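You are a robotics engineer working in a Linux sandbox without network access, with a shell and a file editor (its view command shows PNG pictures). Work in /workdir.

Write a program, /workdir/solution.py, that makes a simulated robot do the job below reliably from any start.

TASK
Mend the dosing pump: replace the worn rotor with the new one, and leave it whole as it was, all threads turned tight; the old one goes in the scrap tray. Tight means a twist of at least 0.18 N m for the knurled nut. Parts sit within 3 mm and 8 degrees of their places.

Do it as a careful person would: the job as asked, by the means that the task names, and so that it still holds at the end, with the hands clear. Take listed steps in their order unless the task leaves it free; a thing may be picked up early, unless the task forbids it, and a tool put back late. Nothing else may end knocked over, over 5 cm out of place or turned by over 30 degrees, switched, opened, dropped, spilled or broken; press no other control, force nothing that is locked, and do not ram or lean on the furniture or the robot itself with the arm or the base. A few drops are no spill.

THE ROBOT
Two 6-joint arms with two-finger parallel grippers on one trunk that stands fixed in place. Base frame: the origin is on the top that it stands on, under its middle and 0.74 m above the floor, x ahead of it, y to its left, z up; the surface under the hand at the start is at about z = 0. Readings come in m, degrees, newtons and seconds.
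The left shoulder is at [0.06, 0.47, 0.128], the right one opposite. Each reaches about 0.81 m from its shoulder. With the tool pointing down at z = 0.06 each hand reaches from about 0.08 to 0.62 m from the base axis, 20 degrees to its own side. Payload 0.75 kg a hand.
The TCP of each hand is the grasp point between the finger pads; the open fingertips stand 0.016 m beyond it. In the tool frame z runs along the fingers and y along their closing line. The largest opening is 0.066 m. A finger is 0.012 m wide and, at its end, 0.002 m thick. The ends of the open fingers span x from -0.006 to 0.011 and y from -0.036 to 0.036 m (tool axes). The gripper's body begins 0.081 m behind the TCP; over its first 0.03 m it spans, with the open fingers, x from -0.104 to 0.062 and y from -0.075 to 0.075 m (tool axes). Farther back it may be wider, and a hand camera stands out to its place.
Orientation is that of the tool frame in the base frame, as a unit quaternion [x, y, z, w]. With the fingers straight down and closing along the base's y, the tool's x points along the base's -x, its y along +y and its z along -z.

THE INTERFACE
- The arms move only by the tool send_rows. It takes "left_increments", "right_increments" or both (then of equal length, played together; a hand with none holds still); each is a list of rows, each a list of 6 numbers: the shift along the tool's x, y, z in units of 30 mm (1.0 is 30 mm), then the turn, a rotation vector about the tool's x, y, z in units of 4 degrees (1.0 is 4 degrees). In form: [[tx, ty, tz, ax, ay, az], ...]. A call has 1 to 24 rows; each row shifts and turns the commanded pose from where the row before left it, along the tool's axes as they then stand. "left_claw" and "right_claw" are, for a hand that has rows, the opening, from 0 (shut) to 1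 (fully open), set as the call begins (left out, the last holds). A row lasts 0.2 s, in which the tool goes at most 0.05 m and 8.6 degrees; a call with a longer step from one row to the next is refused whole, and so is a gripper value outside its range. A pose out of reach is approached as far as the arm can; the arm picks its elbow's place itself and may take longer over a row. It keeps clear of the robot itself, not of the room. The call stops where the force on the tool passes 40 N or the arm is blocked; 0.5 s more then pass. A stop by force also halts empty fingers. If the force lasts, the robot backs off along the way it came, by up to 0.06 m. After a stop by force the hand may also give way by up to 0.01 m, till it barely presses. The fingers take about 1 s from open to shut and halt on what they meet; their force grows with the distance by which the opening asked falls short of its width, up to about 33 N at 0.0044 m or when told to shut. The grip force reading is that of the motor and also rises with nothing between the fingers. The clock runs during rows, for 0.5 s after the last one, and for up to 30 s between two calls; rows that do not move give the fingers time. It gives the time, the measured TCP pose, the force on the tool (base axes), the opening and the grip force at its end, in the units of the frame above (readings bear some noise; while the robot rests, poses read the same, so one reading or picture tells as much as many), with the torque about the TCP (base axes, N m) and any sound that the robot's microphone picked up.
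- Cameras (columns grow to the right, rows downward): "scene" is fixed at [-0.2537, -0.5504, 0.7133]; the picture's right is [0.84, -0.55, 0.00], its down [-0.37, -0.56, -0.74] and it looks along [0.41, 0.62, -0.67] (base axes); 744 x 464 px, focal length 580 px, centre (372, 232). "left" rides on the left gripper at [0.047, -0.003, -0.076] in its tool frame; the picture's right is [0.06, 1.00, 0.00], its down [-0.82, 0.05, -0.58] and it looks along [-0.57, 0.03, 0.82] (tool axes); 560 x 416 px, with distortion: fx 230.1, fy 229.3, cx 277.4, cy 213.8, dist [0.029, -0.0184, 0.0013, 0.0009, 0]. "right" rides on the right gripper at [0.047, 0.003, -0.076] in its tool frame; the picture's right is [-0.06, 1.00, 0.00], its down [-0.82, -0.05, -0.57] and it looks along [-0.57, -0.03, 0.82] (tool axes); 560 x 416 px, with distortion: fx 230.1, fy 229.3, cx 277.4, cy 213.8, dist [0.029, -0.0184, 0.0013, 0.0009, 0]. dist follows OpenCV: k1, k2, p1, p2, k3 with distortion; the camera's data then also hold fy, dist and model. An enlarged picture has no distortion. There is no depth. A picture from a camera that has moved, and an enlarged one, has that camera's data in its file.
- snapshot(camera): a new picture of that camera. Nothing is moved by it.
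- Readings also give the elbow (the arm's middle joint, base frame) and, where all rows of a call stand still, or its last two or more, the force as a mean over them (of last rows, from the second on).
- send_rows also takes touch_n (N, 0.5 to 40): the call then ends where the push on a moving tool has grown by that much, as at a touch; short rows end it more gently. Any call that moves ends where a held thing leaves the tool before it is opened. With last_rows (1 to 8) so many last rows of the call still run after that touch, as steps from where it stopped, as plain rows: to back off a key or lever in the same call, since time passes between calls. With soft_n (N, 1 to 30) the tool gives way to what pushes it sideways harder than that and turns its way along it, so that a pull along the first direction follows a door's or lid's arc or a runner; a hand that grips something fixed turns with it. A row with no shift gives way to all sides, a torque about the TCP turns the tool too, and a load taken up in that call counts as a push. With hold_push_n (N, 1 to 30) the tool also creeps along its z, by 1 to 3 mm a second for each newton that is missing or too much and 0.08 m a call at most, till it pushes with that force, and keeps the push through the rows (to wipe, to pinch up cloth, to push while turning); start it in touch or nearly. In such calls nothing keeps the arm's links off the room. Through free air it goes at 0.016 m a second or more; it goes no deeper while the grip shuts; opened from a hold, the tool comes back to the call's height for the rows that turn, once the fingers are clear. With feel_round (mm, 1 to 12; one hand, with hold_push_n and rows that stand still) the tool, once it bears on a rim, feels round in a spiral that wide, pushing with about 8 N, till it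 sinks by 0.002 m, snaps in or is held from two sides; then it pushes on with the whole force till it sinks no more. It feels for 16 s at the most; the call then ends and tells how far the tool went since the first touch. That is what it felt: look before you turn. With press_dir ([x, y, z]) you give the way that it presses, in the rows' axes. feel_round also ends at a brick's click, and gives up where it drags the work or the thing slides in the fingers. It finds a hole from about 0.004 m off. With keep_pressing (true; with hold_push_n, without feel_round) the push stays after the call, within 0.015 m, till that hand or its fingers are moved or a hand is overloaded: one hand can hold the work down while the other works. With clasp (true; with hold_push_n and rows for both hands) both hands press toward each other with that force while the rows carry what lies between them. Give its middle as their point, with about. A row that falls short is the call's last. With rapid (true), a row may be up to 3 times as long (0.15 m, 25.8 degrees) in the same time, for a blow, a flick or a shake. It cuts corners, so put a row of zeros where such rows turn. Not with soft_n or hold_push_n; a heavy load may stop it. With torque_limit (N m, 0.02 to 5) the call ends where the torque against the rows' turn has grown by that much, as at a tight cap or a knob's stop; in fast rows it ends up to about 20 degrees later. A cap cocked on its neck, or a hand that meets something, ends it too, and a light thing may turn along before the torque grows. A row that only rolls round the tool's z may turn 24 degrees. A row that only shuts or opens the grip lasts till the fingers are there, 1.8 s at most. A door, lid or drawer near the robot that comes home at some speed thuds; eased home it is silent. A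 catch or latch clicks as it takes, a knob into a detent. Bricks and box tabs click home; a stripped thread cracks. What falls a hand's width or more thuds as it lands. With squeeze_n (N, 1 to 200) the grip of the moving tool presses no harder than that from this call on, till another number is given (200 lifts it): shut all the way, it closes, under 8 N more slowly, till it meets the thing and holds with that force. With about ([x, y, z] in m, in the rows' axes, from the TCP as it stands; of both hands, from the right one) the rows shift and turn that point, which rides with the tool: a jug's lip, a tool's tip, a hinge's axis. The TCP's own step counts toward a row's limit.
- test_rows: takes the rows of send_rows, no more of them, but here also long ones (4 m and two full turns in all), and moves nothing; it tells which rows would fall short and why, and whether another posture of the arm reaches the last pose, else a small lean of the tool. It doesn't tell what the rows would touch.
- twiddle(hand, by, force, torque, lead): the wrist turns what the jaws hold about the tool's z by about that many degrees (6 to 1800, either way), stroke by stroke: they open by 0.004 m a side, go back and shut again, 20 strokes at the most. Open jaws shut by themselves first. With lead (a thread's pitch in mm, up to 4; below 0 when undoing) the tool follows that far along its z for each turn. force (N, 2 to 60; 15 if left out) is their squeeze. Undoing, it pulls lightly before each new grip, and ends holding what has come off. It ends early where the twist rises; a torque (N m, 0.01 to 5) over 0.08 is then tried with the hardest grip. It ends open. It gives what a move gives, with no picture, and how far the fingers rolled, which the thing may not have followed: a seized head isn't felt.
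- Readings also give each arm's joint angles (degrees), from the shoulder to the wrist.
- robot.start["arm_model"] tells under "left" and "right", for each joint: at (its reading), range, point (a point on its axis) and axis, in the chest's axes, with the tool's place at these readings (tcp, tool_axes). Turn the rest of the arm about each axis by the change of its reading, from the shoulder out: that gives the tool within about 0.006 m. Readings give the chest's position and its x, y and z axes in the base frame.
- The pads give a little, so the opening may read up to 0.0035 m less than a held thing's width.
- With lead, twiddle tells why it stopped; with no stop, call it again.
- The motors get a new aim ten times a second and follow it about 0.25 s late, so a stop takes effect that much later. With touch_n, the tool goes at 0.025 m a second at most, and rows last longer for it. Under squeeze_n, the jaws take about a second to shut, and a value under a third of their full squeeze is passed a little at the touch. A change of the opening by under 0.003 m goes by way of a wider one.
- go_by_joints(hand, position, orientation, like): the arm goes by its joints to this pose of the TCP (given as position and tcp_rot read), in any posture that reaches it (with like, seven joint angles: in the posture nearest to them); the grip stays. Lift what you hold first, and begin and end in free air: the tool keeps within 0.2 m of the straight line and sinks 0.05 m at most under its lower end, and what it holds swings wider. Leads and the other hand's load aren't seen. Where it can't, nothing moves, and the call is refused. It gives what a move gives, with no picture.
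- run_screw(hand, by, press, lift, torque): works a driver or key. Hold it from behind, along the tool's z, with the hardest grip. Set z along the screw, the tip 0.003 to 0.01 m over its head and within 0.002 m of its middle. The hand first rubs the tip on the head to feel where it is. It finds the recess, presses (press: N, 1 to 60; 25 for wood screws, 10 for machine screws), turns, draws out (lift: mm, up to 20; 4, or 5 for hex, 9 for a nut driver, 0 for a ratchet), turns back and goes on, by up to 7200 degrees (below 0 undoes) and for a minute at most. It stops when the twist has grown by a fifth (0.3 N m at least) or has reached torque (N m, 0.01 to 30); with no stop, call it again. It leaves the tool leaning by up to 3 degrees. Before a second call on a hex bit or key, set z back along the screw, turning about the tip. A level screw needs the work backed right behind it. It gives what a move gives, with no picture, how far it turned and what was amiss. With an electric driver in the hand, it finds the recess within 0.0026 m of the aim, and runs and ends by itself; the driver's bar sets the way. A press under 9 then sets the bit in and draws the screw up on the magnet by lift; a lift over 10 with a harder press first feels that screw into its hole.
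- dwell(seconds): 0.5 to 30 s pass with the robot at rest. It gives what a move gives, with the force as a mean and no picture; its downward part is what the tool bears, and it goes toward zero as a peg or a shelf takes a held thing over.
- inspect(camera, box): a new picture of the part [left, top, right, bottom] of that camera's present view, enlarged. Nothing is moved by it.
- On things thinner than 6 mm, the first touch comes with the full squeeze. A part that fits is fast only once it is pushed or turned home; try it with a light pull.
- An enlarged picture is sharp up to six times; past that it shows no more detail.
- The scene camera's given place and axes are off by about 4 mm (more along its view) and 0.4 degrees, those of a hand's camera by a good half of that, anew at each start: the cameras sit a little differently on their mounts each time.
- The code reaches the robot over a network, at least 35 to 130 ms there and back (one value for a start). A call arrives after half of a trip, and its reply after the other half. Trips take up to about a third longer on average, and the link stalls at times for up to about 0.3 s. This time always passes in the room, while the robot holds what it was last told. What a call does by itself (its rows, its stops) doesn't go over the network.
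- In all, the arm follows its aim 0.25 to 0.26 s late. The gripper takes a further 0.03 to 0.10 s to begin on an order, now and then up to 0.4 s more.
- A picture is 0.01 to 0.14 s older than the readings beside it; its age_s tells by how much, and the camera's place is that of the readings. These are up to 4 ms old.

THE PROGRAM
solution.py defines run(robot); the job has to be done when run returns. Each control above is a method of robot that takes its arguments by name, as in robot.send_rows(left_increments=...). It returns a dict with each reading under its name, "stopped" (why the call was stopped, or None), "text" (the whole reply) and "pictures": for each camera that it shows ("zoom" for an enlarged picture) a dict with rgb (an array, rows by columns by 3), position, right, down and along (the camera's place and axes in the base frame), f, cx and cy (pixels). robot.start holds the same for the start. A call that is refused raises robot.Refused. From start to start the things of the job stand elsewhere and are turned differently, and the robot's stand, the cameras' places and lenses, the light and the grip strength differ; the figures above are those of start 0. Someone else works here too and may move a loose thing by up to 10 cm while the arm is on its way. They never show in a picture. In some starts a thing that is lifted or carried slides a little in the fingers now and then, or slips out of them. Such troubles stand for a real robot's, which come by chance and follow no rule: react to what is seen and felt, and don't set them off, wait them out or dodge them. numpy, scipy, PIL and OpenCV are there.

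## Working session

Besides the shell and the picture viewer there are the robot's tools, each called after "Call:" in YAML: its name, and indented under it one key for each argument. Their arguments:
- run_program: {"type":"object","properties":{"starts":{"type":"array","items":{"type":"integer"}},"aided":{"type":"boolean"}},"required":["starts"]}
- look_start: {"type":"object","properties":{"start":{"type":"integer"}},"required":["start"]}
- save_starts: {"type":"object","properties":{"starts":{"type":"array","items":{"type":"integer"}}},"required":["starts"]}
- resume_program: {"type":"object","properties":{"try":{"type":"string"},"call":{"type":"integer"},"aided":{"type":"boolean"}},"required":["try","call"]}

Start 0 reads:
clock: 0.0
left_position: [0.3362, 0.107, 0.2642]
left_tcp_rot: [0.002, 1.0, 0.007, -0.004]
left_wrist_force: [-0.1, 0.6, -0.3]
left_moment: [-0.04, -0.05, 0.0]
left_opening: 0.0661
left_grasp_force: 0.1
left_joint angles: [52.8, 22.7, 0.0, 51.4, 0.0, 106.8, 52.5]
left_elbow: [0.1615, 0.3343, 0.3827]
right_position: [0.324, -0.1398, 0.2447]
right_tcp_rot: [-0.002, 1.0, -0.006, -0.004]
right_wrist_force: [0.2, -0.3, 0.8]
right_moment: [0.0, 0.0, -0.01]
right_opening: 0.0658
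right_grasp_force: 0.0
right_joint angles: [51.4, 13.6, 0.0, 69.1, 0.0, 98.3, 51.1]
right_elbow: [0.14, -0.3688, 0.4042]
chest position: [0.0, 0.0001, 0.1281]
chest axes: [[1.0, 0.0, 0.0], [0.0, 1.0, 0.0], [0.0, 0.0, 1.0]]
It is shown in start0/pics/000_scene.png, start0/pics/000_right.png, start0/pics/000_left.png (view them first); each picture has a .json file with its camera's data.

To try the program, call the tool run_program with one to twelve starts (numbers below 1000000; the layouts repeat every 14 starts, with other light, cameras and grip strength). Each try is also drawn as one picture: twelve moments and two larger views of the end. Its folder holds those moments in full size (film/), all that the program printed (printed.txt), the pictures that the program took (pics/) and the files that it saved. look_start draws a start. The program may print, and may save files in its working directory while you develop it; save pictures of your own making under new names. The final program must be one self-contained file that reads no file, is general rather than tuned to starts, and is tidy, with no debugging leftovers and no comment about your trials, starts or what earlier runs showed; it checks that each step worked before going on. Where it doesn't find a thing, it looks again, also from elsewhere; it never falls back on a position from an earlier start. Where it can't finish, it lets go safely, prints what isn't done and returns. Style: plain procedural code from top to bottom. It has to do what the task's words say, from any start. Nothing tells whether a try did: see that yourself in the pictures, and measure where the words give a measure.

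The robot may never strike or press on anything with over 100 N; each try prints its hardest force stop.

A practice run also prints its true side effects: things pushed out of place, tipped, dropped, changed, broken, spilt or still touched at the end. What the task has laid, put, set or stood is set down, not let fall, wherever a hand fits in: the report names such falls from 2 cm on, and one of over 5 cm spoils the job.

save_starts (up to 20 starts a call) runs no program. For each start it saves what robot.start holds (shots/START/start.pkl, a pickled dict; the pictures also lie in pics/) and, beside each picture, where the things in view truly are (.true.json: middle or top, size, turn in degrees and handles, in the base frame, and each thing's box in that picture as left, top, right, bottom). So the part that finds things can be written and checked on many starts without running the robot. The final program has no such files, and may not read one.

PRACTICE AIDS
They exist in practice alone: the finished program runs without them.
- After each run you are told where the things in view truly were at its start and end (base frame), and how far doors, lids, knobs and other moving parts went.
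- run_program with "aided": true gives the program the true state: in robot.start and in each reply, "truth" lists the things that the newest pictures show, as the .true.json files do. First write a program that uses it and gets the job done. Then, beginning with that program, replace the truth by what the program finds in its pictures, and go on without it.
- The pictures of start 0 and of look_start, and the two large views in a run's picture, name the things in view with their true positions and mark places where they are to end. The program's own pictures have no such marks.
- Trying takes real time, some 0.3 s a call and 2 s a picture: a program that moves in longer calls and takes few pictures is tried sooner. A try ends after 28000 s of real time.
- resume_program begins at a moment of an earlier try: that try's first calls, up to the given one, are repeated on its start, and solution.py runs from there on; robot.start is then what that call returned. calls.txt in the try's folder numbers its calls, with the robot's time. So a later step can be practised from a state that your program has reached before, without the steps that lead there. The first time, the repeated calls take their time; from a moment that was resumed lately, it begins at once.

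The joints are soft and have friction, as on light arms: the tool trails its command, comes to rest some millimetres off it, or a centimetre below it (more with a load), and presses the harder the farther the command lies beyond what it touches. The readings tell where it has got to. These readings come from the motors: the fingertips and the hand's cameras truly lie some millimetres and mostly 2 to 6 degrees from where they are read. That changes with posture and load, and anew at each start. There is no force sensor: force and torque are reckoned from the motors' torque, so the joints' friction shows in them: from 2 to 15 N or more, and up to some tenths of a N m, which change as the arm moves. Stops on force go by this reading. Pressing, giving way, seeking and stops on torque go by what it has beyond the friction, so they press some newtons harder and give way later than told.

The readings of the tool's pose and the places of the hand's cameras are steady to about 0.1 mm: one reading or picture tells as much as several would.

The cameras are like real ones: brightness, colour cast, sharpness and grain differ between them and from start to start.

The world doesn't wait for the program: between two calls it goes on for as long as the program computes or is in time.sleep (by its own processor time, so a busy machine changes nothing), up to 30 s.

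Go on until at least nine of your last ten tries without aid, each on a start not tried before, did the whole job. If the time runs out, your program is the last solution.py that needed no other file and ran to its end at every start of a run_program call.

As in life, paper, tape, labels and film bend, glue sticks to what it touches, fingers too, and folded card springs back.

```bash
cd /workdir && ls -laR . | head -50 && cat start0/pics/*.json && nproc && free -g && python3 -c "import cv2, numpy, scipy; print(cv2.__version__, numpy.__version__, scipy.__version__)"
```

```text
.:
total 16
drwxr-xr-x  4 agent agent 4096 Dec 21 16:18 .
drwxr-xr-x 22 root  root  4096 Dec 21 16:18 ..
drwxr-xr-x  2 agent agent 4096 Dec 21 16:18 pics
drwxr-xr-x  3 agent agent 4096 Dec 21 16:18 start0

./pics:
total 8
drwxr-xr-x 2 agent agent 4096 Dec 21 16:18 .
drwxr-xr-x 4 agent agent 4096 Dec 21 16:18 ..

./start0:
total 12
drwxr-xr-x 3 agent agent 4096 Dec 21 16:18 .
drwxr-xr-x 4 agent agent 4096 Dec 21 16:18 ..
drwxr-xr-x 2 agent agent 4096 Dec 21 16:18 pics

./start0/pics:
total 1008
drwxr-xr-x 2 agent agent   4096 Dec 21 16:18 .
drwxr-xr-x 3 agent agent   4096 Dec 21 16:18 ..
-rw-r--r-- 1 agent agent    274 Jan  1  1970 000_left.json
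-rw-r--r-- 1 agent agent 268676 Jan  1  1970 000_left.png
-rw-r--r-- 1 agent agent    278 Jan  1  1970 000_right.json
-rw-r--r-- 1 agent agent 280453 Jan  1  1970 000_right.png
-rw-r--r-- 1 agent agent    199 Jan  1  1970 000_scene.json
-rw-r--r-- 1 agent agent 456698 Jan  1  1970 000_scene.png
{"position": [0.2899, 0.1033, 0.3404], "right": [-0.0564, 0.9982, 0.0153], "down": [0.822, 0.0378, 0.5682], "along": [0.5666, 0.0446, -0.8228], "f": 230.1, "cx": 277.4, "cy": 213.8, "fy": 229.3, "dist": [0.029, -0.0184, 0.0013, 0.0009, 0], "model": "radial", "age_s": 0.022}{"position": [0.2771, -0.1362, 0.3203], "right": [0.0552, 0.9984, -0.0112], "down": [0.8226, -0.0392, 0.5673], "along": [0.5659, -0.0405, -0.8234], "f": 230.1, "cx": 277.4, "cy": 213.8, "fy": 229.3, "dist": [0.029, -0.0184, 0.0013, 0.0009, 0], "model": "radial", "age_s": 0.045}{"position": [-0.2537, -0.5504, 0.7133], "right": [0.8355, -0.5494, 0.0], "down": [-0.3688, -0.5609, -0.7412], "along": [0.4072, 0.6193, -0.6713], "f": 579.6, "cx": 372.0, "cy": 232.0, "age_s": 0.11}2
               total        used        free      shared  buff/cache   available
Mem:               3           0           3           0           0           3
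Swap:              0           0           0
4.12.0 2.3.5 1.16.1
```

View /workdir/start0/pics/000_scene.png

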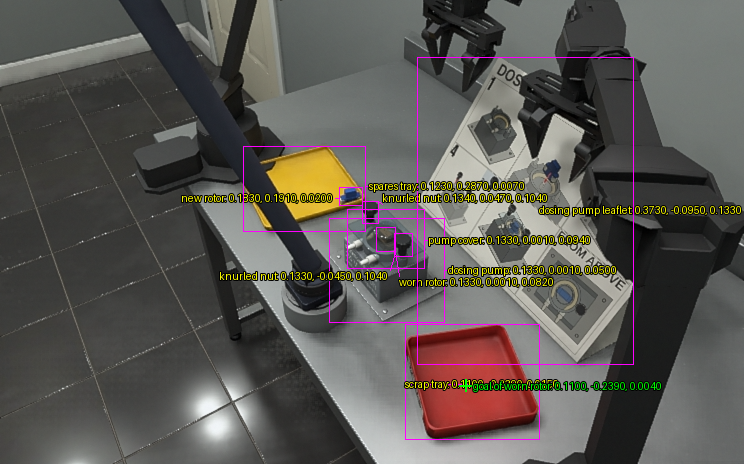

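View /workdir/start0/pics/000_right.png

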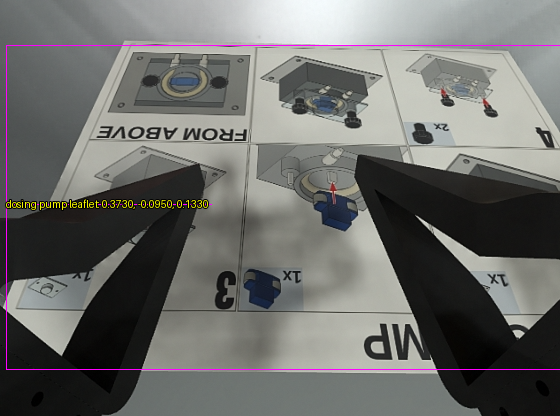

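View /workdir/start0/pics/000_left.png

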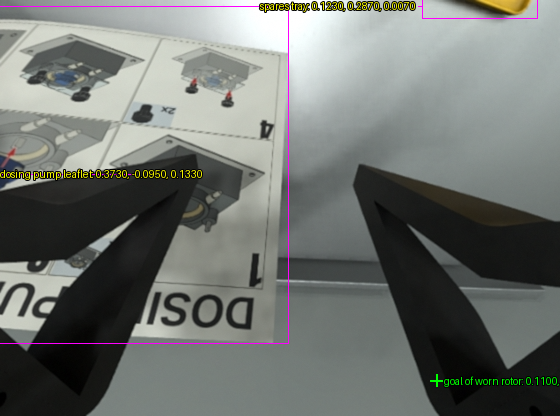

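Call:
save_starts:
  starts: [0,1,2,3,4,5,6,7,8,9,10,11,12,13]

```text
shots/0: start.pkl, pics/000_scene.true.json, pics/000_right.true.json, pics/000_left.true.json
shots/1: start.pkl, pics/000_scene.true.json, pics/000_right.true.json, pics/000_left.true.json
shots/2: start.pkl, pics/000_scene.true.json, pics/000_right.true.json, pics/000_left.true.json
shots/3: start.pkl, pics/000_scene.true.json, pics/000_right.true.json, pics/000_left.true.json
shots/4: start.pkl, pics/000_scene.true.json, pics/000_right.true.json, pics/000_left.true.json
shots/5: start.pkl, pics/000_scene.true.json, pics/000_right.true.json, pics/000_left.true.json
shots/6: start.pkl, pics/000_scene.true.json, pics/000_right.true.json, pics/000_left.true.json
shots/7: start.pkl, pics/000_scene.true.json, pics/000_right.true.json, pics/000_left.true.json
shots/8: start.pkl, pics/000_scene.true.json, pics/000_right.true.json, pics/000_left.true.json
shots/9: start.pkl, pics/000_scene.true.json, pics/000_right.true.json, pics/000_left.true.json
shots/10: start.pkl, pics/000_scene.true.json, pics/000_right.true.json, pics/000_left.true.json
shots/11: start.pkl, pics/000_scene.true.json, pics/000_right.true.json, pics/000_left.true.json
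shots/12: start.pkl, pics/000_scene.true.json, pics/000_right.true.json, pics/000_left.true.json
shots/13: start.pkl, pics/000_scene.true.json, pics/000_right.true.json, pics/000_left.true.json
```

```bash
cd /workdir && ls -R shots | head -30; cat shots/0/pics/*scene*.true.json; python3 -c "
import pickle
d=pickle.load(open('shots/0/start.pkl','rb'))
for k,v in d.items():
    if k=='pictures':
        for c,p in v.items(): print(c,{kk:(vv if kk!='rgb' else vv.shape) for kk,vv in p.items()})
    else: print(k,':',v)
"
```

```text
shots:
0
1
10
11
12
13
2
3
4
5
6
7
8
9

shots/0:
pics
start.pkl

shots/0/pics:
000_left.json
000_left.png
000_left.true.json
000_right.json
000_right.png
000_right.true.json
000_scene.json
000_scene.png
000_scene.true.json
{"time_s": 0.0, "things": [{"name": "dosing pump", "centre": [0.133, 0.001, 0.05], "size": [0.17, 0.12, 0.1], "yaw": -91.0, "tilt": 0, "foot_top_z": [0.0, 0.1], "box": [329, 218, 444, 322]}, {"name": "new rotor", "centre": [0.183, 0.191, 0.02], "size": [0.043, 0.016, 0.031], "yaw": -15.0, "tilt": 0, "foot_top_z": [0.004, 0.035], "box": [339, 187, 362, 205]}, {"name": "pump cover", "centre": [0.133, 0.001, 0.094], "size": [0.114, 0.076, 0.02], "yaw": -91.0, "tilt": 0, "foot_top_z": [0.084, 0.104], "box": [347, 209, 424, 268]}, {"name": "knurled nut", "centre": [0.134, 0.047, 0.104], "size": [0.026, 0.026, 0.032], "yaw": -91.0, "tilt": 0, "foot_top_z": [0.088, 0.119], "box": [362, 201, 378, 223]}, {"name": "knurled nut", "centre": [0.133, -0.045, 0.104], "size": [0.026, 0.026, 0.032], "yaw": -91.0, "tilt": 0, "foot_top_z": [0.088, 0.119], "box": [394, 233, 412, 256]}, {"name": "worn rotor", "centre": [0.133, 0.001, 0.082], "size": [0.043, 0.016, 0.031], "yaw": -91.0, "tilt": 0, "foot_top_z": [0.066, 0.097], "box": [376, 227, 395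, 251]}, {"name": "scrap tray", "top": [0.11, -0.239, 0.004], "size": [0.136, 0.136], "yaw": -113.0}, {"name": "dosing pump leaflet", "centre": [0.373, -0.095, 0.133], "size": [0.42, 0.193, 0.265], "yaw": -93.0, "tilt": 0, "foot_top_z": [0.0, 0.265], "box": [417, 57, 633, 364]}, {"name": "scrap tray", "centre": [0.11, -0.239, 0.015], "size": [0.15, 0.15, 0.03], "yaw": -113.0, "tilt": 0, "foot_top_z": [0.0, 0.03], "box": [405, 324, 539, 439]}, {"name": "spares tray", "centre": [0.123, 0.287, 0.007], "size": [0.2, 0.2, 0.014], "yaw": -98.0, "tilt": 0, "foot_top_z": [0.0, 0.014], "box": [243, 146, 365, 231]}]}stopped : None
text : clock: 0.0
left_position: [0.3362, 0.107, 0.2642]
left_tcp_rot: [0.002, 1.0, 0.007, -0.004]
left_wrist_force: [-0.1, 0.6, -0.3]
left_moment: [-0.04, -0.05, 0.0]
left_opening: 0.0661
left_grasp_force: 0.1
left_joint angles: [52.8, 22.7, 0.0, 51.4, 0.0, 106.8, 52.5]
left_elbow: [0.1615, 0.3343, 0.3827]
right_position: [0.324, -0.1398, 0.2447]
right_tcp_rot: [-0.002, 1.0, -0.006, -0.004]
right_wrist_force: [0.2, -0.3, 0.8]
right_moment: [0.0, 0.0, -0.01]
right_opening: 0.0658
right_grasp_force: 0.0
right_joint angles: [51.4, 13.6, 0.0, 69.1, 0.0, 98.3, 51.1]
right_elbow: [0.14, -0.3688, 0.4042]
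chest position: [0.0, 0.0001, 0.1281]
chest axes: [[1.0, 0.0, 0.0], [0.0, 1.0, 0.0], [0.0, 0.0, 1.0]]
clock : 0.0
left_position : [0.3362, 0.107, 0.2642]
left_tcp_rot : [0.002, 1.0, 0.007, -0.004]
left_wrist_force : [-0.1, 0.6, -0.3]
left_moment : [-0.04, -0.05, 0.0]
left_opening : 0.0661
left_grasp_force : 0.1
left_joint angles : [52.8, 22.7, 0.0, 51.4, 0.0, 106.8, 52.5]
left_elbow : [0.1615, 0.3343, 0.3827]
right_position : [0.324, -0.1398, 0.2447]
right_tcp_rot : [-0.002, 1.0, -0.006, -0.004]
right_wrist_force : [0.2, -0.3, 0.8]
right_moment : [0.0, 0.0, -0.01]
right_opening : 0.0658
right_grasp_force : 0.0
right_joint angles : [51.4, 13.6, 0.0, 69.1, 0.0, 98.3, 51.1]
right_elbow : [0.14, -0.3688, 0.4042]
chest position : [0.0, 0.0001, 0.1281]
chest axes : [[1.0, 0.0, 0.0], [0.0, 1.0, 0.0], [0.0, 0.0, 1.0]]
scene {'position': array([-0.2537, -0.5504,  0.7133]), 'right': array([ 0.8355, -0.5494,  0.    ]), 'down': array([-0.3688, -0.5609, -0.7412]), 'along': array([ 0.4072,  0.6193, -0.6713]), 'f': 579.6, 'cx': 372.0, 'cy': 232.0, 'age_s': 0.11, 'rgb': (464, 744, 3)}
right {'position': array([ 0.2771, -0.1362,  0.3203]), 'right': array([ 0.0552,  0.9984, -0.0112]), 'down': array([ 0.8226, -0.0392,  0.5673]), 'along': array([ 0.5659, -0.0405, -0.8234]), 'f': 230.1, 'cx': 277.4, 'cy': 213.8, 'fy': 229.3, 'dist': array([ 0.029 , -0.0184,  0.0013,  0.0009,  0.    ]), 'model': 'radial', 'age_s': 0.045, 'rgb': (416, 560, 3)}
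left {'position': array([0.2899, 0.1033, 0.3404]), 'right': array([-0.0564,  0.9982,  0.0153]), 'down': array([0.822 , 0.0378, 0.5682]), 'along': array([ 0.5666,  0.0446, -0.8228]), 'f': 230.1, 'cx': 277.4, 'cy': 213.8, 'fy': 229.3, 'dist': array([ 0.029 , -0.0184,  0.0013,  0.0009,  0.    ]), 'model': 'radial', 'age_s': 0.022, 'rgb': (416, 560, 3)}
arm_model : {'left': {'at': [52.76, 22.73, 0.0, 51.38, -0.04, 106.83, 52.47], 'range': [[-175.0, 175.0], [-104.0, 70.0], [0.0, 0.0], [2.0, 178.0], [-175.0, 175.0], [-105.0, 126.0], [-175.0, 175.0]], 'point': [[0.06, 0.47, -0.048], [0.06, 0.47, 0.0], [0.06, 0.47, 0.0], [0.1634, 0.334, 0.2537], [0.2798, 0.1809, 0.3085], [0.338, 0.1043, 0.3359], [0.337, 0.1057, 0.2311]], 'axis': [[0.0, 0.0, -1.0], [0.7961, 0.6052, 0.0], [0.0, 0.0, 0.0], [0.7961, 0.6052, 0.0], [-0.582, 0.7657, -0.2738], [0.796, 0.6053, 0.0007], [0.0094, -0.0135, 0.9999]], 'slides': [False, False, False, False, False, False, False], 'tcp': [0.3362, 0.107, 0.1362], 'tool_axes': [[-1.0, 0.0039, 0.0087], [0.0041, 0.9999, 0.0135], [-0.0086, 0.0135, -0.9999]]}, 'right': {'at': [51.35, 13.57, 0.0, 69.06, 0.04, 98.26, 51.07], 'range': [[-175.0, 175.0], [-104.0, 70.0], [0.0, 0.0], [2.0, 178.0], [-175.0, 175.0], [-105.0, 126.0], [-175.0, 175.0]], 'point': [[0.06, -0.47, -0.048], [0.06, -0.47, 0.0], [0.06, -0.47, 0.0], [0.1401, -0.3698, 0.2777], [0.264, -0.2149, 0.3033], [0.3259, -0.1375, 0.3162], [0.3248, -0.1387, 0.2114]], 'axis': [[0.0, 0.0, 1.0], [-0.781, 0.6245, 0.0], [0.0, 0.0, 0.0], [-0.781, 0.6245, 0.0], [0.6194, 0.7745, 0.1283], [-0.7811, 0.6245, 0.0007], [-0.0103, -0.0117, -0.9999]], 'slides': [False, False, False, False, False, False, False], 'tcp': [0.3239, -0.1398, 0.1165], 'tool_axes': [[-0.9999, -0.0042, 0.0095], [-0.0043, 0.9999, -0.0116], [-0.0095, -0.0117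, -0.9999]]}}
```

```bash
cd /workdir && python3 -c "
import json,pickle
for s in range(14):
    t=json.load(open(f'shots/{s}/pics/000_scene.true.json'))
    d=pickle.load(open(f'shots/{s}/start.pkl','rb'))
    print('---',s, 'L',d['left_position'],'R',d['right_position'], 'chest',d['chest position'], d['pictures']['scene']['position'], d['pictures']['scene']['f'])
    for th in t['things']:
        print('   ',th['name'],th.get('centre',th.get('top')),th['size'],th['yaw'],th.get('tilt'),th.get('foot_top_z'))
"
python3 -c "
from PIL import Image
import numpy as np
for k,rng in enumerate([range(0,6),range(6,12),range(12,14)]):
    ims=[Image.open(f'/workdir/shots/{s}/pics/000_scene.png') for s in rng]
    W=Image.new('RGB',(744*2,464*3))
    for i,im in enumerate(ims): W.paste(im,((i%2)*744,(i//2)*464))
    W.save(f'/workdir/pics/m{k}.png')
"
```

```text
--- 0 L [0.3362, 0.107, 0.2642] R [0.324, -0.1398, 0.2447] chest [0.0, 0.0001, 0.1281] [-0.2537 -0.5504  0.7133] 579.6
    dosing pump [0.133, 0.001, 0.05] [0.17, 0.12, 0.1] -91.0 0 [0.0, 0.1]
    new rotor [0.183, 0.191, 0.02] [0.043, 0.016, 0.031] -15.0 0 [0.004, 0.035]
    pump cover [0.133, 0.001, 0.094] [0.114, 0.076, 0.02] -91.0 0 [0.084, 0.104]
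    knurled nut [0.134, 0.047, 0.104] [0.026, 0.026, 0.032] -91.0 0 [0.088, 0.119]
    knurled nut [0.133, -0.045, 0.104] [0.026, 0.026, 0.032] -91.0 0 [0.088, 0.119]
    worn rotor [0.133, 0.001, 0.082] [0.043, 0.016, 0.031] -91.0 0 [0.066, 0.097]
    scrap tray [0.11, -0.239, 0.004] [0.136, 0.136] -113.0 None None
    dosing pump leaflet [0.373, -0.095, 0.133] [0.42, 0.193, 0.265] -93.0 0 [0.0, 0.265]
    scrap tray [0.11, -0.239, 0.015] [0.15, 0.15, 0.03] -113.0 0 [0.0, 0.03]
    spares tray [0.123, 0.287, 0.007] [0.2, 0.2, 0.014] -98.0 0 [0.0, 0.014]
--- 1 L [0.3577, 0.4229, 0.3057] R [0.3956, -0.4706, 0.2038] chest [0.0001, 0.0, 0.128] [-0.3501 -0.5029  0.9211] 626.3
    dosing pump [0.16, 0.123, 0.05] [0.17, 0.12, 0.1] -86.0 0 [0.0, 0.1]
    new rotor [0.063, 0.103, 0.016] [0.043, 0.016, 0.031] -84.0 0 [0.0, 0.031]
    pump cover [0.16, 0.123, 0.094] [0.114, 0.076, 0.02] -86.0 0 [0.084, 0.104]
    knurled nut [0.157, 0.169, 0.104] [0.026, 0.026, 0.032] -86.0 0 [0.088, 0.119]
    knurled nut [0.164, 0.077, 0.104] [0.026, 0.026, 0.032] -86.0 0 [0.088, 0.119]
    worn rotor [0.16, 0.123, 0.082] [0.043, 0.016, 0.031] -86.0 0 [0.066, 0.097]
    scrap tray [0.147, -0.176, 0.004] [0.136, 0.136] -104.0 None None
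    spares tray [0.25, 0.378, 0.007] [0.2, 0.2, 0.014] -67.0 0 [0.0, 0.014]
    scrap tray [0.147, -0.176, 0.015] [0.15, 0.15, 0.03] -104.0 0 [0.0, 0.03]
--- 2 L [0.324, 0.1412, 0.2447] R [0.3347, -0.11, 0.2443] chest [0.0001, 0.0, 0.128] [-0.3006  0.5798  0.6256] 613.0
    dosing pump [0.155, 0.002, 0.05] [0.17, 0.12, 0.1] -87.0 0 [0.0, 0.1]
    new rotor [0.13, 0.276, 0.02] [0.043, 0.016, 0.031] -150.0 0 [0.004, 0.035]
    pump cover [0.155, 0.002, 0.094] [0.114, 0.076, 0.02] -87.0 0 [0.084, 0.104]
    knurled nut [0.153, 0.048, 0.104] [0.026, 0.026, 0.032] -87.0 0 [0.088, 0.119]
    knurled nut [0.158, -0.044, 0.104] [0.026, 0.026, 0.032] -87.0 0 [0.088, 0.119]
    worn rotor [0.155, 0.002, 0.082] [0.043, 0.016, 0.031] -87.0 0 [0.066, 0.097]
    scrap tray [0.163, -0.217, 0.004] [0.136, 0.136] -108.0 None None
    dosing pump leaflet [0.394, -0.037, 0.133] [0.42, 0.193, 0.265] -91.0 0 [0.0, 0.265]
    scrap tray [0.163, -0.217, 0.015] [0.15, 0.15, 0.03] -108.0 0 [0.0, 0.03]
    spares tray [0.109, 0.272, 0.007] [0.2, 0.2, 0.014] -99.0 0 [0.0, 0.014]
--- 3 L [0.307, 0.1761, 0.2973] R [0.3483, -0.06, 0.2429] chest [0.0001, 0.0, 0.1279] [ 0.3576 -0.3857  0.8789] 536.6
    dosing pump [0.162, 0.021, 0.05] [0.17, 0.12, 0.1] 76.0 0 [0.0, 0.1]
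    pump cover [0.162, 0.021, 0.094] [0.114, 0.076, 0.02] 76.0 0 [0.084, 0.104]
    knurled nut [0.151, -0.023, 0.104] [0.026, 0.026, 0.032] 76.0 0 [0.088, 0.119]
    knurled nut [0.174, 0.066, 0.104] [0.026, 0.026, 0.032] 76.0 0 [0.088, 0.119]
    worn rotor [0.162, 0.021, 0.082] [0.043, 0.016, 0.031] 76.0 0 [0.066, 0.097]
    scrap tray [0.081, 0.266, 0.004] [0.136, 0.136] 100.0 None None
    scrap tray [0.081, 0.266, 0.015] [0.15, 0.15, 0.03] 100.0 0 [0.0, 0.03]
    spares tray [0.088, -0.266, 0.007] [0.2, 0.2, 0.014] 104.0 0 [0.0, 0.014]
--- 4 L [0.3411, 0.0855, 0.2432] R [0.3042, -0.1795, 0.2447] chest [-0.0001, 0.0001, 0.1281] [-0.3256 -0.6986  0.9985] 637.4
    dosing pump [0.165, -0.005, 0.05] [0.17, 0.12, 0.1] -91.0 0 [0.0, 0.1]
    new rotor [0.183, 0.172, 0.02] [0.043, 0.016, 0.031] 94.0 0 [0.004, 0.035]
    pump cover [0.165, -0.005, 0.094] [0.114, 0.076, 0.02] -91.0 0 [0.084, 0.104]
    knurled nut [0.166, 0.041, 0.104] [0.026, 0.026, 0.032] -91.0 0 [0.088, 0.119]
    knurled nut [0.165, -0.051, 0.104] [0.026, 0.026, 0.032] -91.0 0 [0.088, 0.119]
    worn rotor [0.165, -0.005, 0.082] [0.043, 0.016, 0.031] -91.0 0 [0.066, 0.097]
    scrap tray [0.154, -0.222, 0.004] [0.136, 0.136] -89.0 None None
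    dosing pump leaflet [0.408, -0.062, 0.133] [0.42, 0.193, 0.265] -96.0 0 [0.0, 0.265]
    scrap tray [0.154, -0.222, 0.015] [0.15, 0.15, 0.03] -89.0 0 [0.0, 0.03]
    spares tray [0.156, 0.247, 0.007] [0.2, 0.2, 0.014] -96.0 0 [0.0, 0.014]
--- 5 L [0.2771, 0.0804, 0.2897] R [0.3103, -0.1673, 0.2448] chest [0.0001, 0.0001, 0.1281] [-0.2752 -0.6206  0.6306] 556.6
    dosing pump [0.153, 0.001, 0.05] [0.17, 0.12, 0.1] -72.0 0 [0.0, 0.1]
    new rotor [0.147, 0.226, 0.02] [0.043, 0.016, 0.031] -155.0 0 [0.004, 0.035]
    pump cover [0.153, 0.001, 0.094] [0.114, 0.076, 0.02] -72.0 0 [0.084, 0.104]
    knurled nut [0.139, 0.045, 0.104] [0.026, 0.026, 0.032] -72.0 0 [0.088, 0.119]
    knurled nut [0.168, -0.043, 0.104] [0.026, 0.026, 0.032] -72.0 0 [0.088, 0.119]
    worn rotor [0.153, 0.001, 0.082] [0.043, 0.016, 0.031] -72.0 0 [0.066, 0.097]
    scrap tray [0.127, -0.257, 0.004] [0.136, 0.136] -79.0 None None
    dosing pump leaflet [0.39, -0.09, 0.133] [0.42, 0.193, 0.265] -78.0 0 [0.0, 0.265]
    scrap tray [0.127, -0.257, 0.015] [0.15, 0.15, 0.03] -79.0 0 [0.0, 0.03]
    spares tray [0.081, 0.257, 0.007] [0.2, 0.2, 0.014] -93.0 0 [0.0, 0.014]
--- 6 L [0.3955, 0.4702, 0.2032] R [0.3953, -0.4696, 0.2037] chest [-0.0002, 0.0, 0.1281] [-0.5545  0.9252  0.8738] 637.4
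    dosing pump [0.118, -0.117, 0.05] [0.17, 0.12, 0.1] -92.0 0 [0.0, 0.1]
    new rotor [0.139, 0.131, 0.02] [0.043, 0.016, 0.031] 121.0 0 [0.004, 0.035]
    pump cover [0.118, -0.117, 0.094] [0.114, 0.076, 0.02] -92.0 0 [0.084, 0.104]
    knurled nut [0.12, -0.071, 0.104] [0.026, 0.026, 0.032] -92.0 0 [0.088, 0.119]
    knurled nut [0.117, -0.163, 0.104] [0.026, 0.026, 0.032] -92.0 0 [0.088, 0.119]
    worn rotor [0.118, -0.117, 0.082] [0.043, 0.016, 0.031] -92.0 0 [0.066, 0.097]
    scrap tray [0.243, -0.354, 0.004] [0.136, 0.136] -118.0 None None
    scrap tray [0.243, -0.354, 0.015] [0.15, 0.15, 0.03] -118.0 0 [0.0, 0.03]
--- 7 L [0.351, 0.2275, 0.2444] R [0.3377, -0.1014, 0.2436] chest [0.0001, 0.0001, 0.1281] [-0.2546  0.5308  0.7411] 595.9
    dosing pump [0.15, 0.032, 0.05] [0.17, 0.12, 0.1] -80.0 0 [0.0, 0.1]
    new rotor [0.178, 0.308, 0.02] [0.043, 0.016, 0.031] -164.0 0 [0.004, 0.035]
    pump cover [0.15, 0.032, 0.094] [0.114, 0.076, 0.02] -80.0 0 [0.084, 0.104]
    knurled nut [0.141, 0.077, 0.104] [0.026, 0.026, 0.032] -80.0 0 [0.088, 0.119]
    knurled nut [0.158, -0.014, 0.104] [0.026, 0.026, 0.032] -80.0 0 [0.088, 0.119]
    worn rotor [0.15, 0.032, 0.082] [0.043, 0.016, 0.031] -80.0 0 [0.066, 0.097]
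    scrap tray [0.18, -0.251, 0.004] [0.136, 0.136] -97.0 None None
    dosing pump leaflet [0.404, -0.022, 0.133] [0.42, 0.193, 0.265] -83.0 0 [0.0, 0.265]
    spares tray [0.148, 0.256, 0.007] [0.2, 0.2, 0.014] -83.0 0 [0.0, 0.014]
    scrap tray [0.18, -0.251, 0.015] [0.15, 0.15, 0.03] -97.0 0 [0.0, 0.03]
--- 8 L [0.3364, 0.1057, 0.2437] R [0.3224, -0.1425, 0.2442] chest [0.0001, -0.0, 0.1279] [-0.1692 -0.4122  0.8644] 520.9
    dosing pump [0.163, -0.018, 0.05] [0.17, 0.12, 0.1] -114.0 0 [0.0, 0.1]
    new rotor [0.174, 0.333, 0.02] [0.043, 0.016, 0.031] 113.0 0 [0.004, 0.035]
    pump cover [0.163, -0.018, 0.094] [0.114, 0.076, 0.02] -114.0 0 [0.084, 0.104]
    knurled nut [0.182, 0.024, 0.104] [0.026, 0.026, 0.032] -114.0 0 [0.088, 0.119]
    knurled nut [0.144, -0.06, 0.104] [0.026, 0.026, 0.032] -114.0 0 [0.088, 0.119]
    worn rotor [0.163, -0.018, 0.082] [0.043, 0.016, 0.031] -114.0 0 [0.066, 0.097]
    scrap tray [0.076, -0.226, 0.004] [0.136, 0.136] -82.0 None None
    dosing pump leaflet [0.411, 0.052, 0.133] [0.42, 0.193, 0.265] -94.0 0 [0.0, 0.265]
    spares tray [0.144, 0.253, 0.007] [0.2, 0.2, 0.014] -69.0 0 [0.0, 0.014]
    scrap tray [0.076, -0.226, 0.015] [0.15, 0.15, 0.03] -82.0 0 [0.0, 0.03]
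--- 9 L [0.3091, 0.1712, 0.271] R [0.3178, -0.1531, 0.2447] chest [0.0002, -0.0, 0.1278] [-0.2585 -0.6071  0.6971] 628.2
    dosing pump [0.134, 0.008, 0.05] [0.17, 0.12, 0.1] -97.0 0 [0.0, 0.1]
    new rotor [0.067, 0.208, 0.02] [0.043, 0.016, 0.031] 94.0 0 [0.004, 0.035]
    pump cover [0.134, 0.008, 0.094] [0.114, 0.076, 0.02] -97.0 0 [0.084, 0.104]
    knurled nut [0.139, 0.054, 0.104] [0.026, 0.026, 0.032] -97.0 0 [0.088, 0.119]
    knurled nut [0.128, -0.038, 0.104] [0.026, 0.026, 0.032] -97.0 0 [0.088, 0.119]
    worn rotor [0.134, 0.008, 0.082] [0.043, 0.016, 0.031] -97.0 0 [0.066, 0.097]
    scrap tray [0.176, -0.238, 0.004] [0.136, 0.136] -90.0 None None
    dosing pump leaflet [0.395, 0.041, 0.133] [0.42, 0.193, 0.265] -87.0 0 [0.0, 0.265]
    scrap tray [0.176, -0.238, 0.015] [0.15, 0.15, 0.03] -90.0 0 [0.0, 0.03]
    spares tray [0.095, 0.279, 0.007] [0.2, 0.2, 0.014] -68.0 0 [0.0, 0.014]
--- 10 L [0.3075, 0.1738, 0.2445] R [0.3452, -0.0712, 0.2433] chest [0.0001, -0.0001, 0.1281] [ 0.7062 -1.1327  1.1767] 637.4
    dosing pump [0.157, 0.036, 0.05] [0.17, 0.12, 0.1] 79.0 0 [0.0, 0.1]
    new rotor [0.038, -0.274, 0.02] [0.043, 0.016, 0.031] 145.0 0 [0.004, 0.035]
    pump cover [0.157, 0.036, 0.094] [0.114, 0.076, 0.02] 79.0 0 [0.084, 0.104]
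    knurled nut [0.148, -0.009, 0.104] [0.026, 0.026, 0.032] 79.0 0 [0.088, 0.119]
    knurled nut [0.166, 0.081, 0.104] [0.026, 0.026, 0.032] 79.0 0 [0.088, 0.119]
    worn rotor [0.157, 0.036, 0.082] [0.043, 0.016, 0.031] 79.0 0 [0.066, 0.097]
    scrap tray [0.064, 0.274, 0.015] [0.15, 0.15, 0.03] 97.0 0 [0.0, 0.03]
    spares tray [0.103, -0.258, 0.007] [0.2, 0.2, 0.014] 111.0 0 [0.0, 0.014]
--- 11 L [0.3407, 0.2418, 0.245] R [0.2729, -0.0933, 0.2859] chest [-0.0001, -0.0, 0.1281] [-0.3416 -0.4557  0.7135] 625.2
    dosing pump [0.153, 0.019, 0.05] [0.17, 0.12, 0.1] -60.0 0 [0.0, 0.1]
    new rotor [0.191, 0.245, 0.02] [0.043, 0.016, 0.031] -132.0 0 [0.004, 0.035]
    pump cover [0.153, 0.019, 0.094] [0.114, 0.076, 0.02] -60.0 0 [0.084, 0.104]
    knurled nut [0.13, 0.059, 0.104] [0.026, 0.026, 0.032] -60.0 0 [0.088, 0.119]
    knurled nut [0.176, -0.021, 0.104] [0.026, 0.026, 0.032] -60.0 0 [0.088, 0.119]
    worn rotor [0.153, 0.019, 0.082] [0.043, 0.016, 0.031] -60.0 0 [0.066, 0.097]
    scrap tray [0.142, -0.216, 0.004] [0.136, 0.136] -115.0 None None
    dosing pump leaflet [0.392, -0.063, 0.133] [0.42, 0.193, 0.265] -93.0 0 [0.0, 0.265]
    scrap tray [0.142, -0.216, 0.015] [0.15, 0.15, 0.03] -115.0 0 [0.0, 0.03]
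    spares tray [0.119, 0.278, 0.007] [0.2, 0.2, 0.014] -91.0 0 [0.0, 0.014]
--- 12 L [0.2786, 0.2178, 0.3031] R [0.3451, -0.0748, 0.2435] chest [-0.0002, -0.0, 0.1281] [0.4195 0.666  0.5943] 637.4
    dosing pump [0.12, 0.039, 0.05] [0.17, 0.12, 0.1] 91.0 0 [0.0, 0.1]
    new rotor [0.122, -0.251, 0.02] [0.043, 0.016, 0.031] 137.0 0 [0.004, 0.035]
    pump cover [0.12, 0.039, 0.094] [0.114, 0.076, 0.02] 91.0 0 [0.084, 0.104]
    knurled nut [0.12, -0.007, 0.104] [0.026, 0.026, 0.032] 91.0 0 [0.088, 0.119]
    knurled nut [0.119, 0.085, 0.104] [0.026, 0.026, 0.032] 91.0 0 [0.088, 0.119]
    worn rotor [0.12, 0.039, 0.082] [0.043, 0.016, 0.031] 91.0 0 [0.066, 0.097]
    scrap tray [0.12, 0.231, 0.004] [0.136, 0.136] 90.0 None None
    scrap tray [0.12, 0.231, 0.015] [0.15, 0.15, 0.03] 90.0 0 [0.0, 0.03]
    spares tray [0.129, -0.247, 0.007] [0.2, 0.2, 0.014] 71.0 0 [0.0, 0.014]
--- 13 L [0.3057, 0.1781, 0.245] R [0.2644, -0.1155, 0.2924] chest [-0.0002, 0.0001, 0.128] [-0.4625  0.6304  0.9903] 637.4
    dosing pump [0.13, 0.016, 0.05] [0.17, 0.12, 0.1] -86.0 0 [0.0, 0.1]
    new rotor [0.084, 0.215, 0.02] [0.043, 0.016, 0.031] -177.0 0 [0.004, 0.035]
    pump cover [0.13, 0.016, 0.094] [0.114, 0.076, 0.02] -86.0 0 [0.084, 0.104]
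    knurled nut [0.126, 0.062, 0.104] [0.026, 0.026, 0.032] -86.0 0 [0.088, 0.119]
    knurled nut [0.133, -0.03, 0.104] [0.026, 0.026, 0.032] -86.0 0 [0.088, 0.119]
    worn rotor [0.13, 0.016, 0.082] [0.043, 0.016, 0.031] -86.0 0 [0.066, 0.097]
    scrap tray [0.163, -0.269, 0.004] [0.136, 0.136] -92.0 None None
    dosing pump leaflet [0.376, -0.095, 0.133] [0.42, 0.193, 0.265] -91.0 0 [0.0, 0.265]
    spares tray [0.148, 0.277, 0.007] [0.2, 0.2, 0.014] -84.0 0 [0.0, 0.014]
    scrap tray [0.163, -0.269, 0.015] [0.15, 0.15, 0.03] -92.0 0 [0.0, 0.03]
```

View /workdir/pics/m0.png

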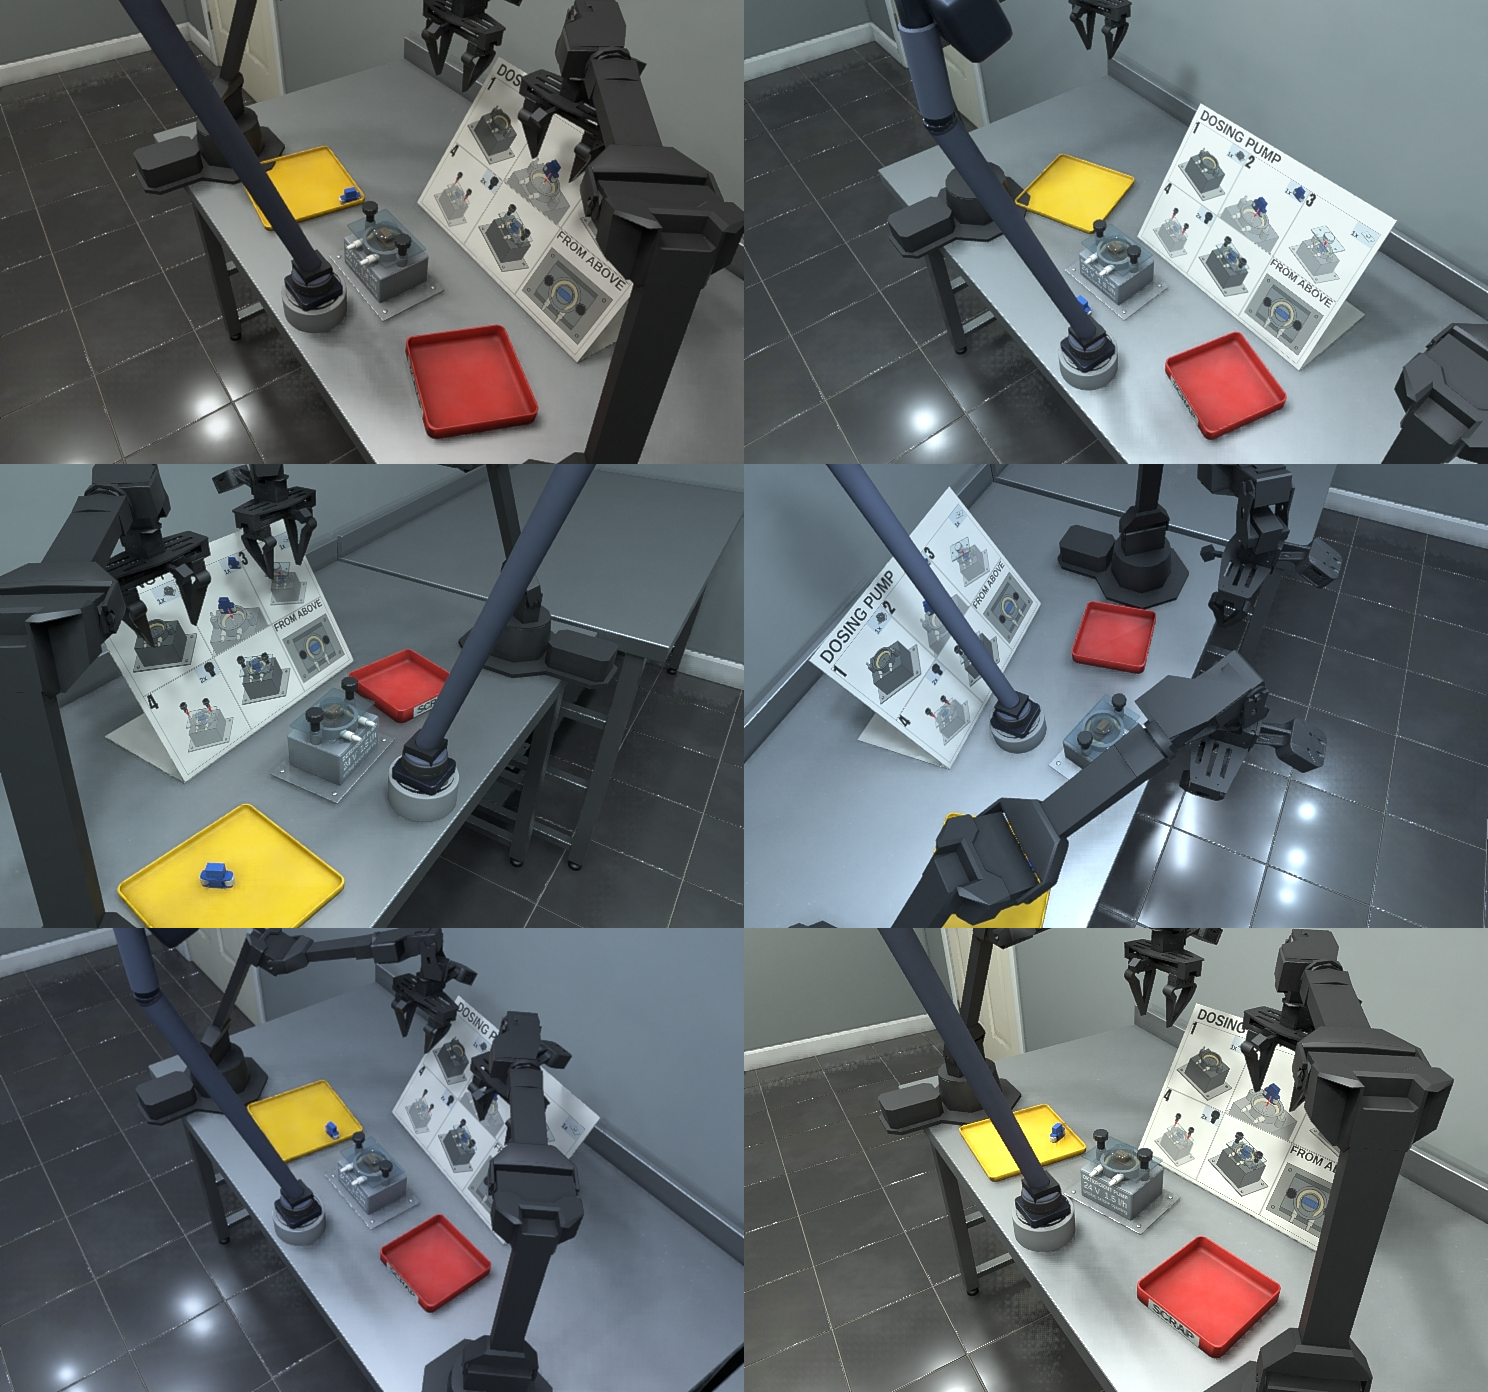

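View /workdir/pics/m1.png

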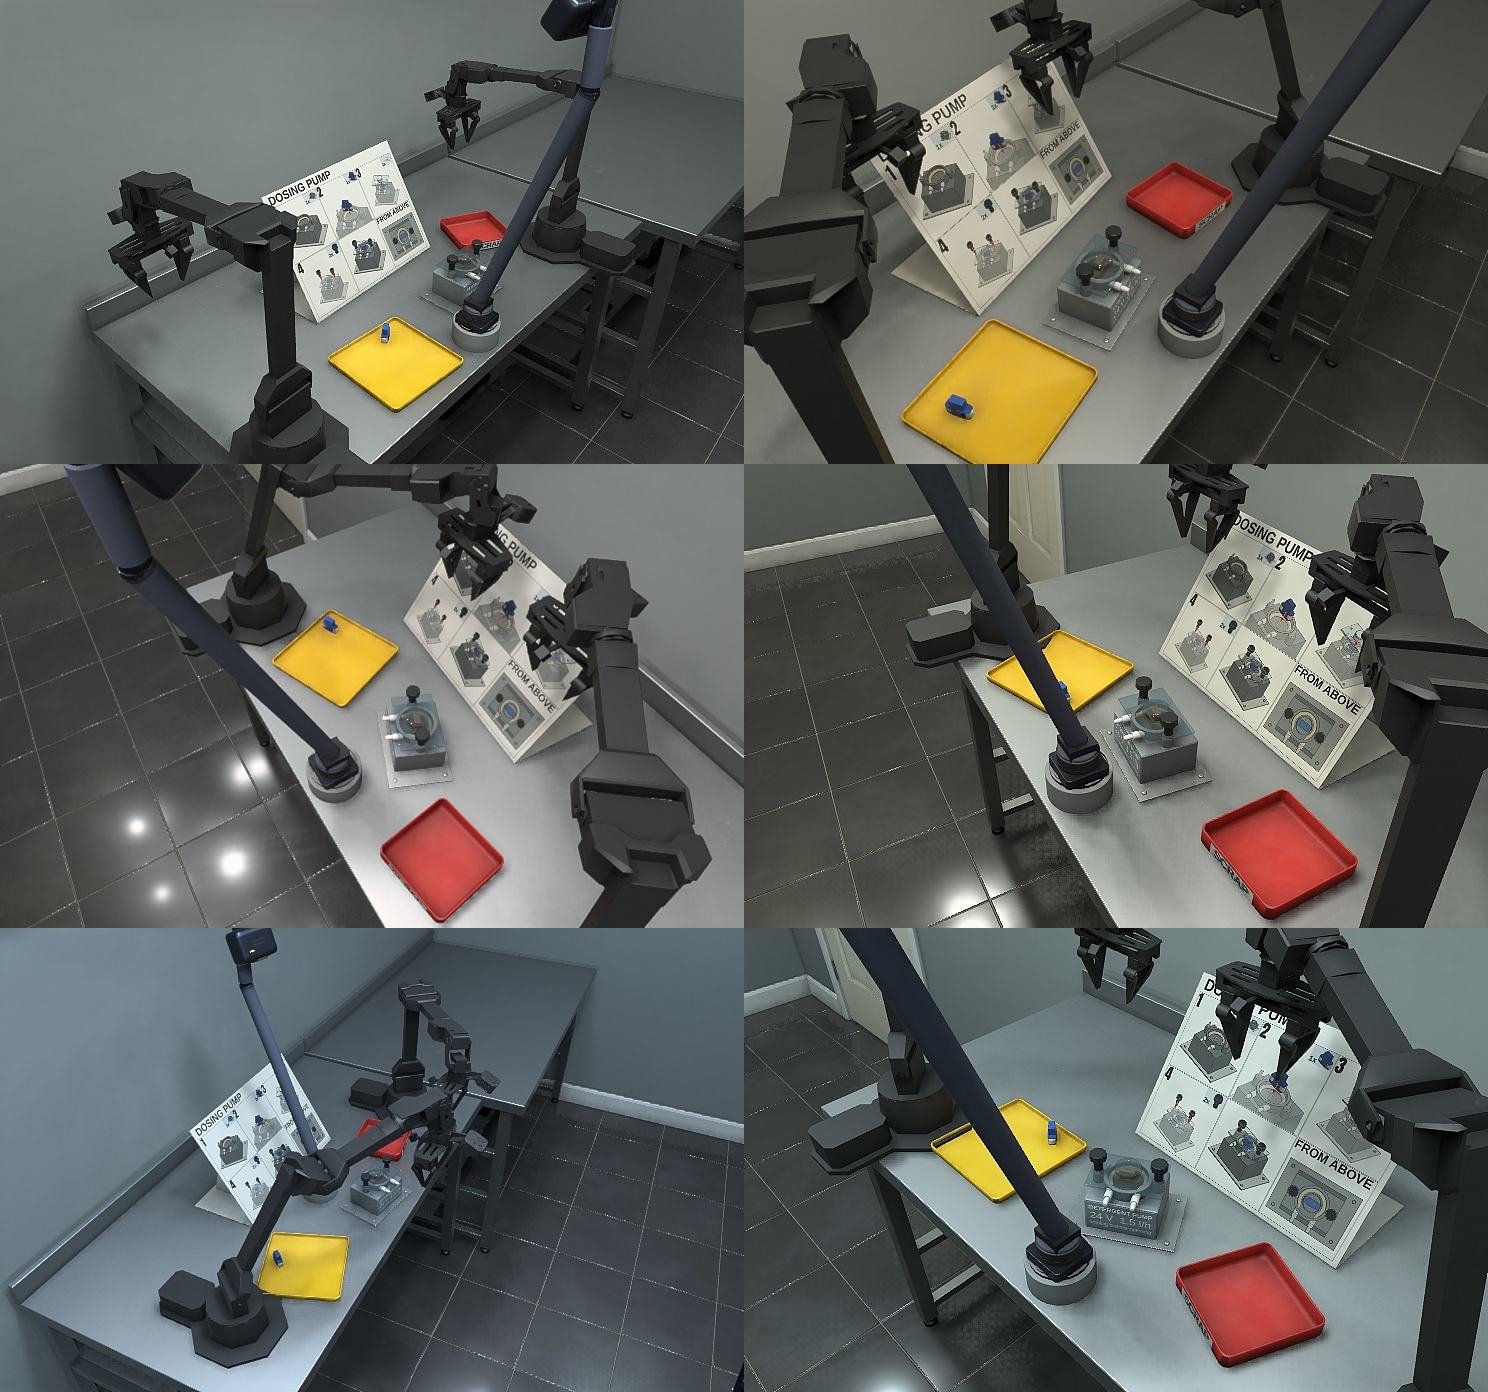

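```bash
cd /workdir && cat > solution.py <<'EOF'
import numpy as np
from PIL import Image
def run(robot):
    def sv(r,n):
        for c,p in r['pictures'].items():
            Image.fromarray(p['rgb']).save(f'{n}_{c}.png')
            print(n,c,{k:v for k,v in p.items() if k!='rgb'}, p['rgb'].shape)
    print(robot.start.get('truth'))
    print([m for m in dir(robot) if not m.startswith('_')])
    for n,b in dict(pump=[320,205,444,320],l1=[420,110,545,200],l2=[480,130,605,230],l3=[530,170,655,270],l4=[395,180,520,270],l5=[450,210,575,300],l6=[500,250,625,360]).items():
        r=robot.inspect(camera='scene',box=b)
        sv(r,n)
    print(r['text'])
EOF
```

```text
(no output)
```

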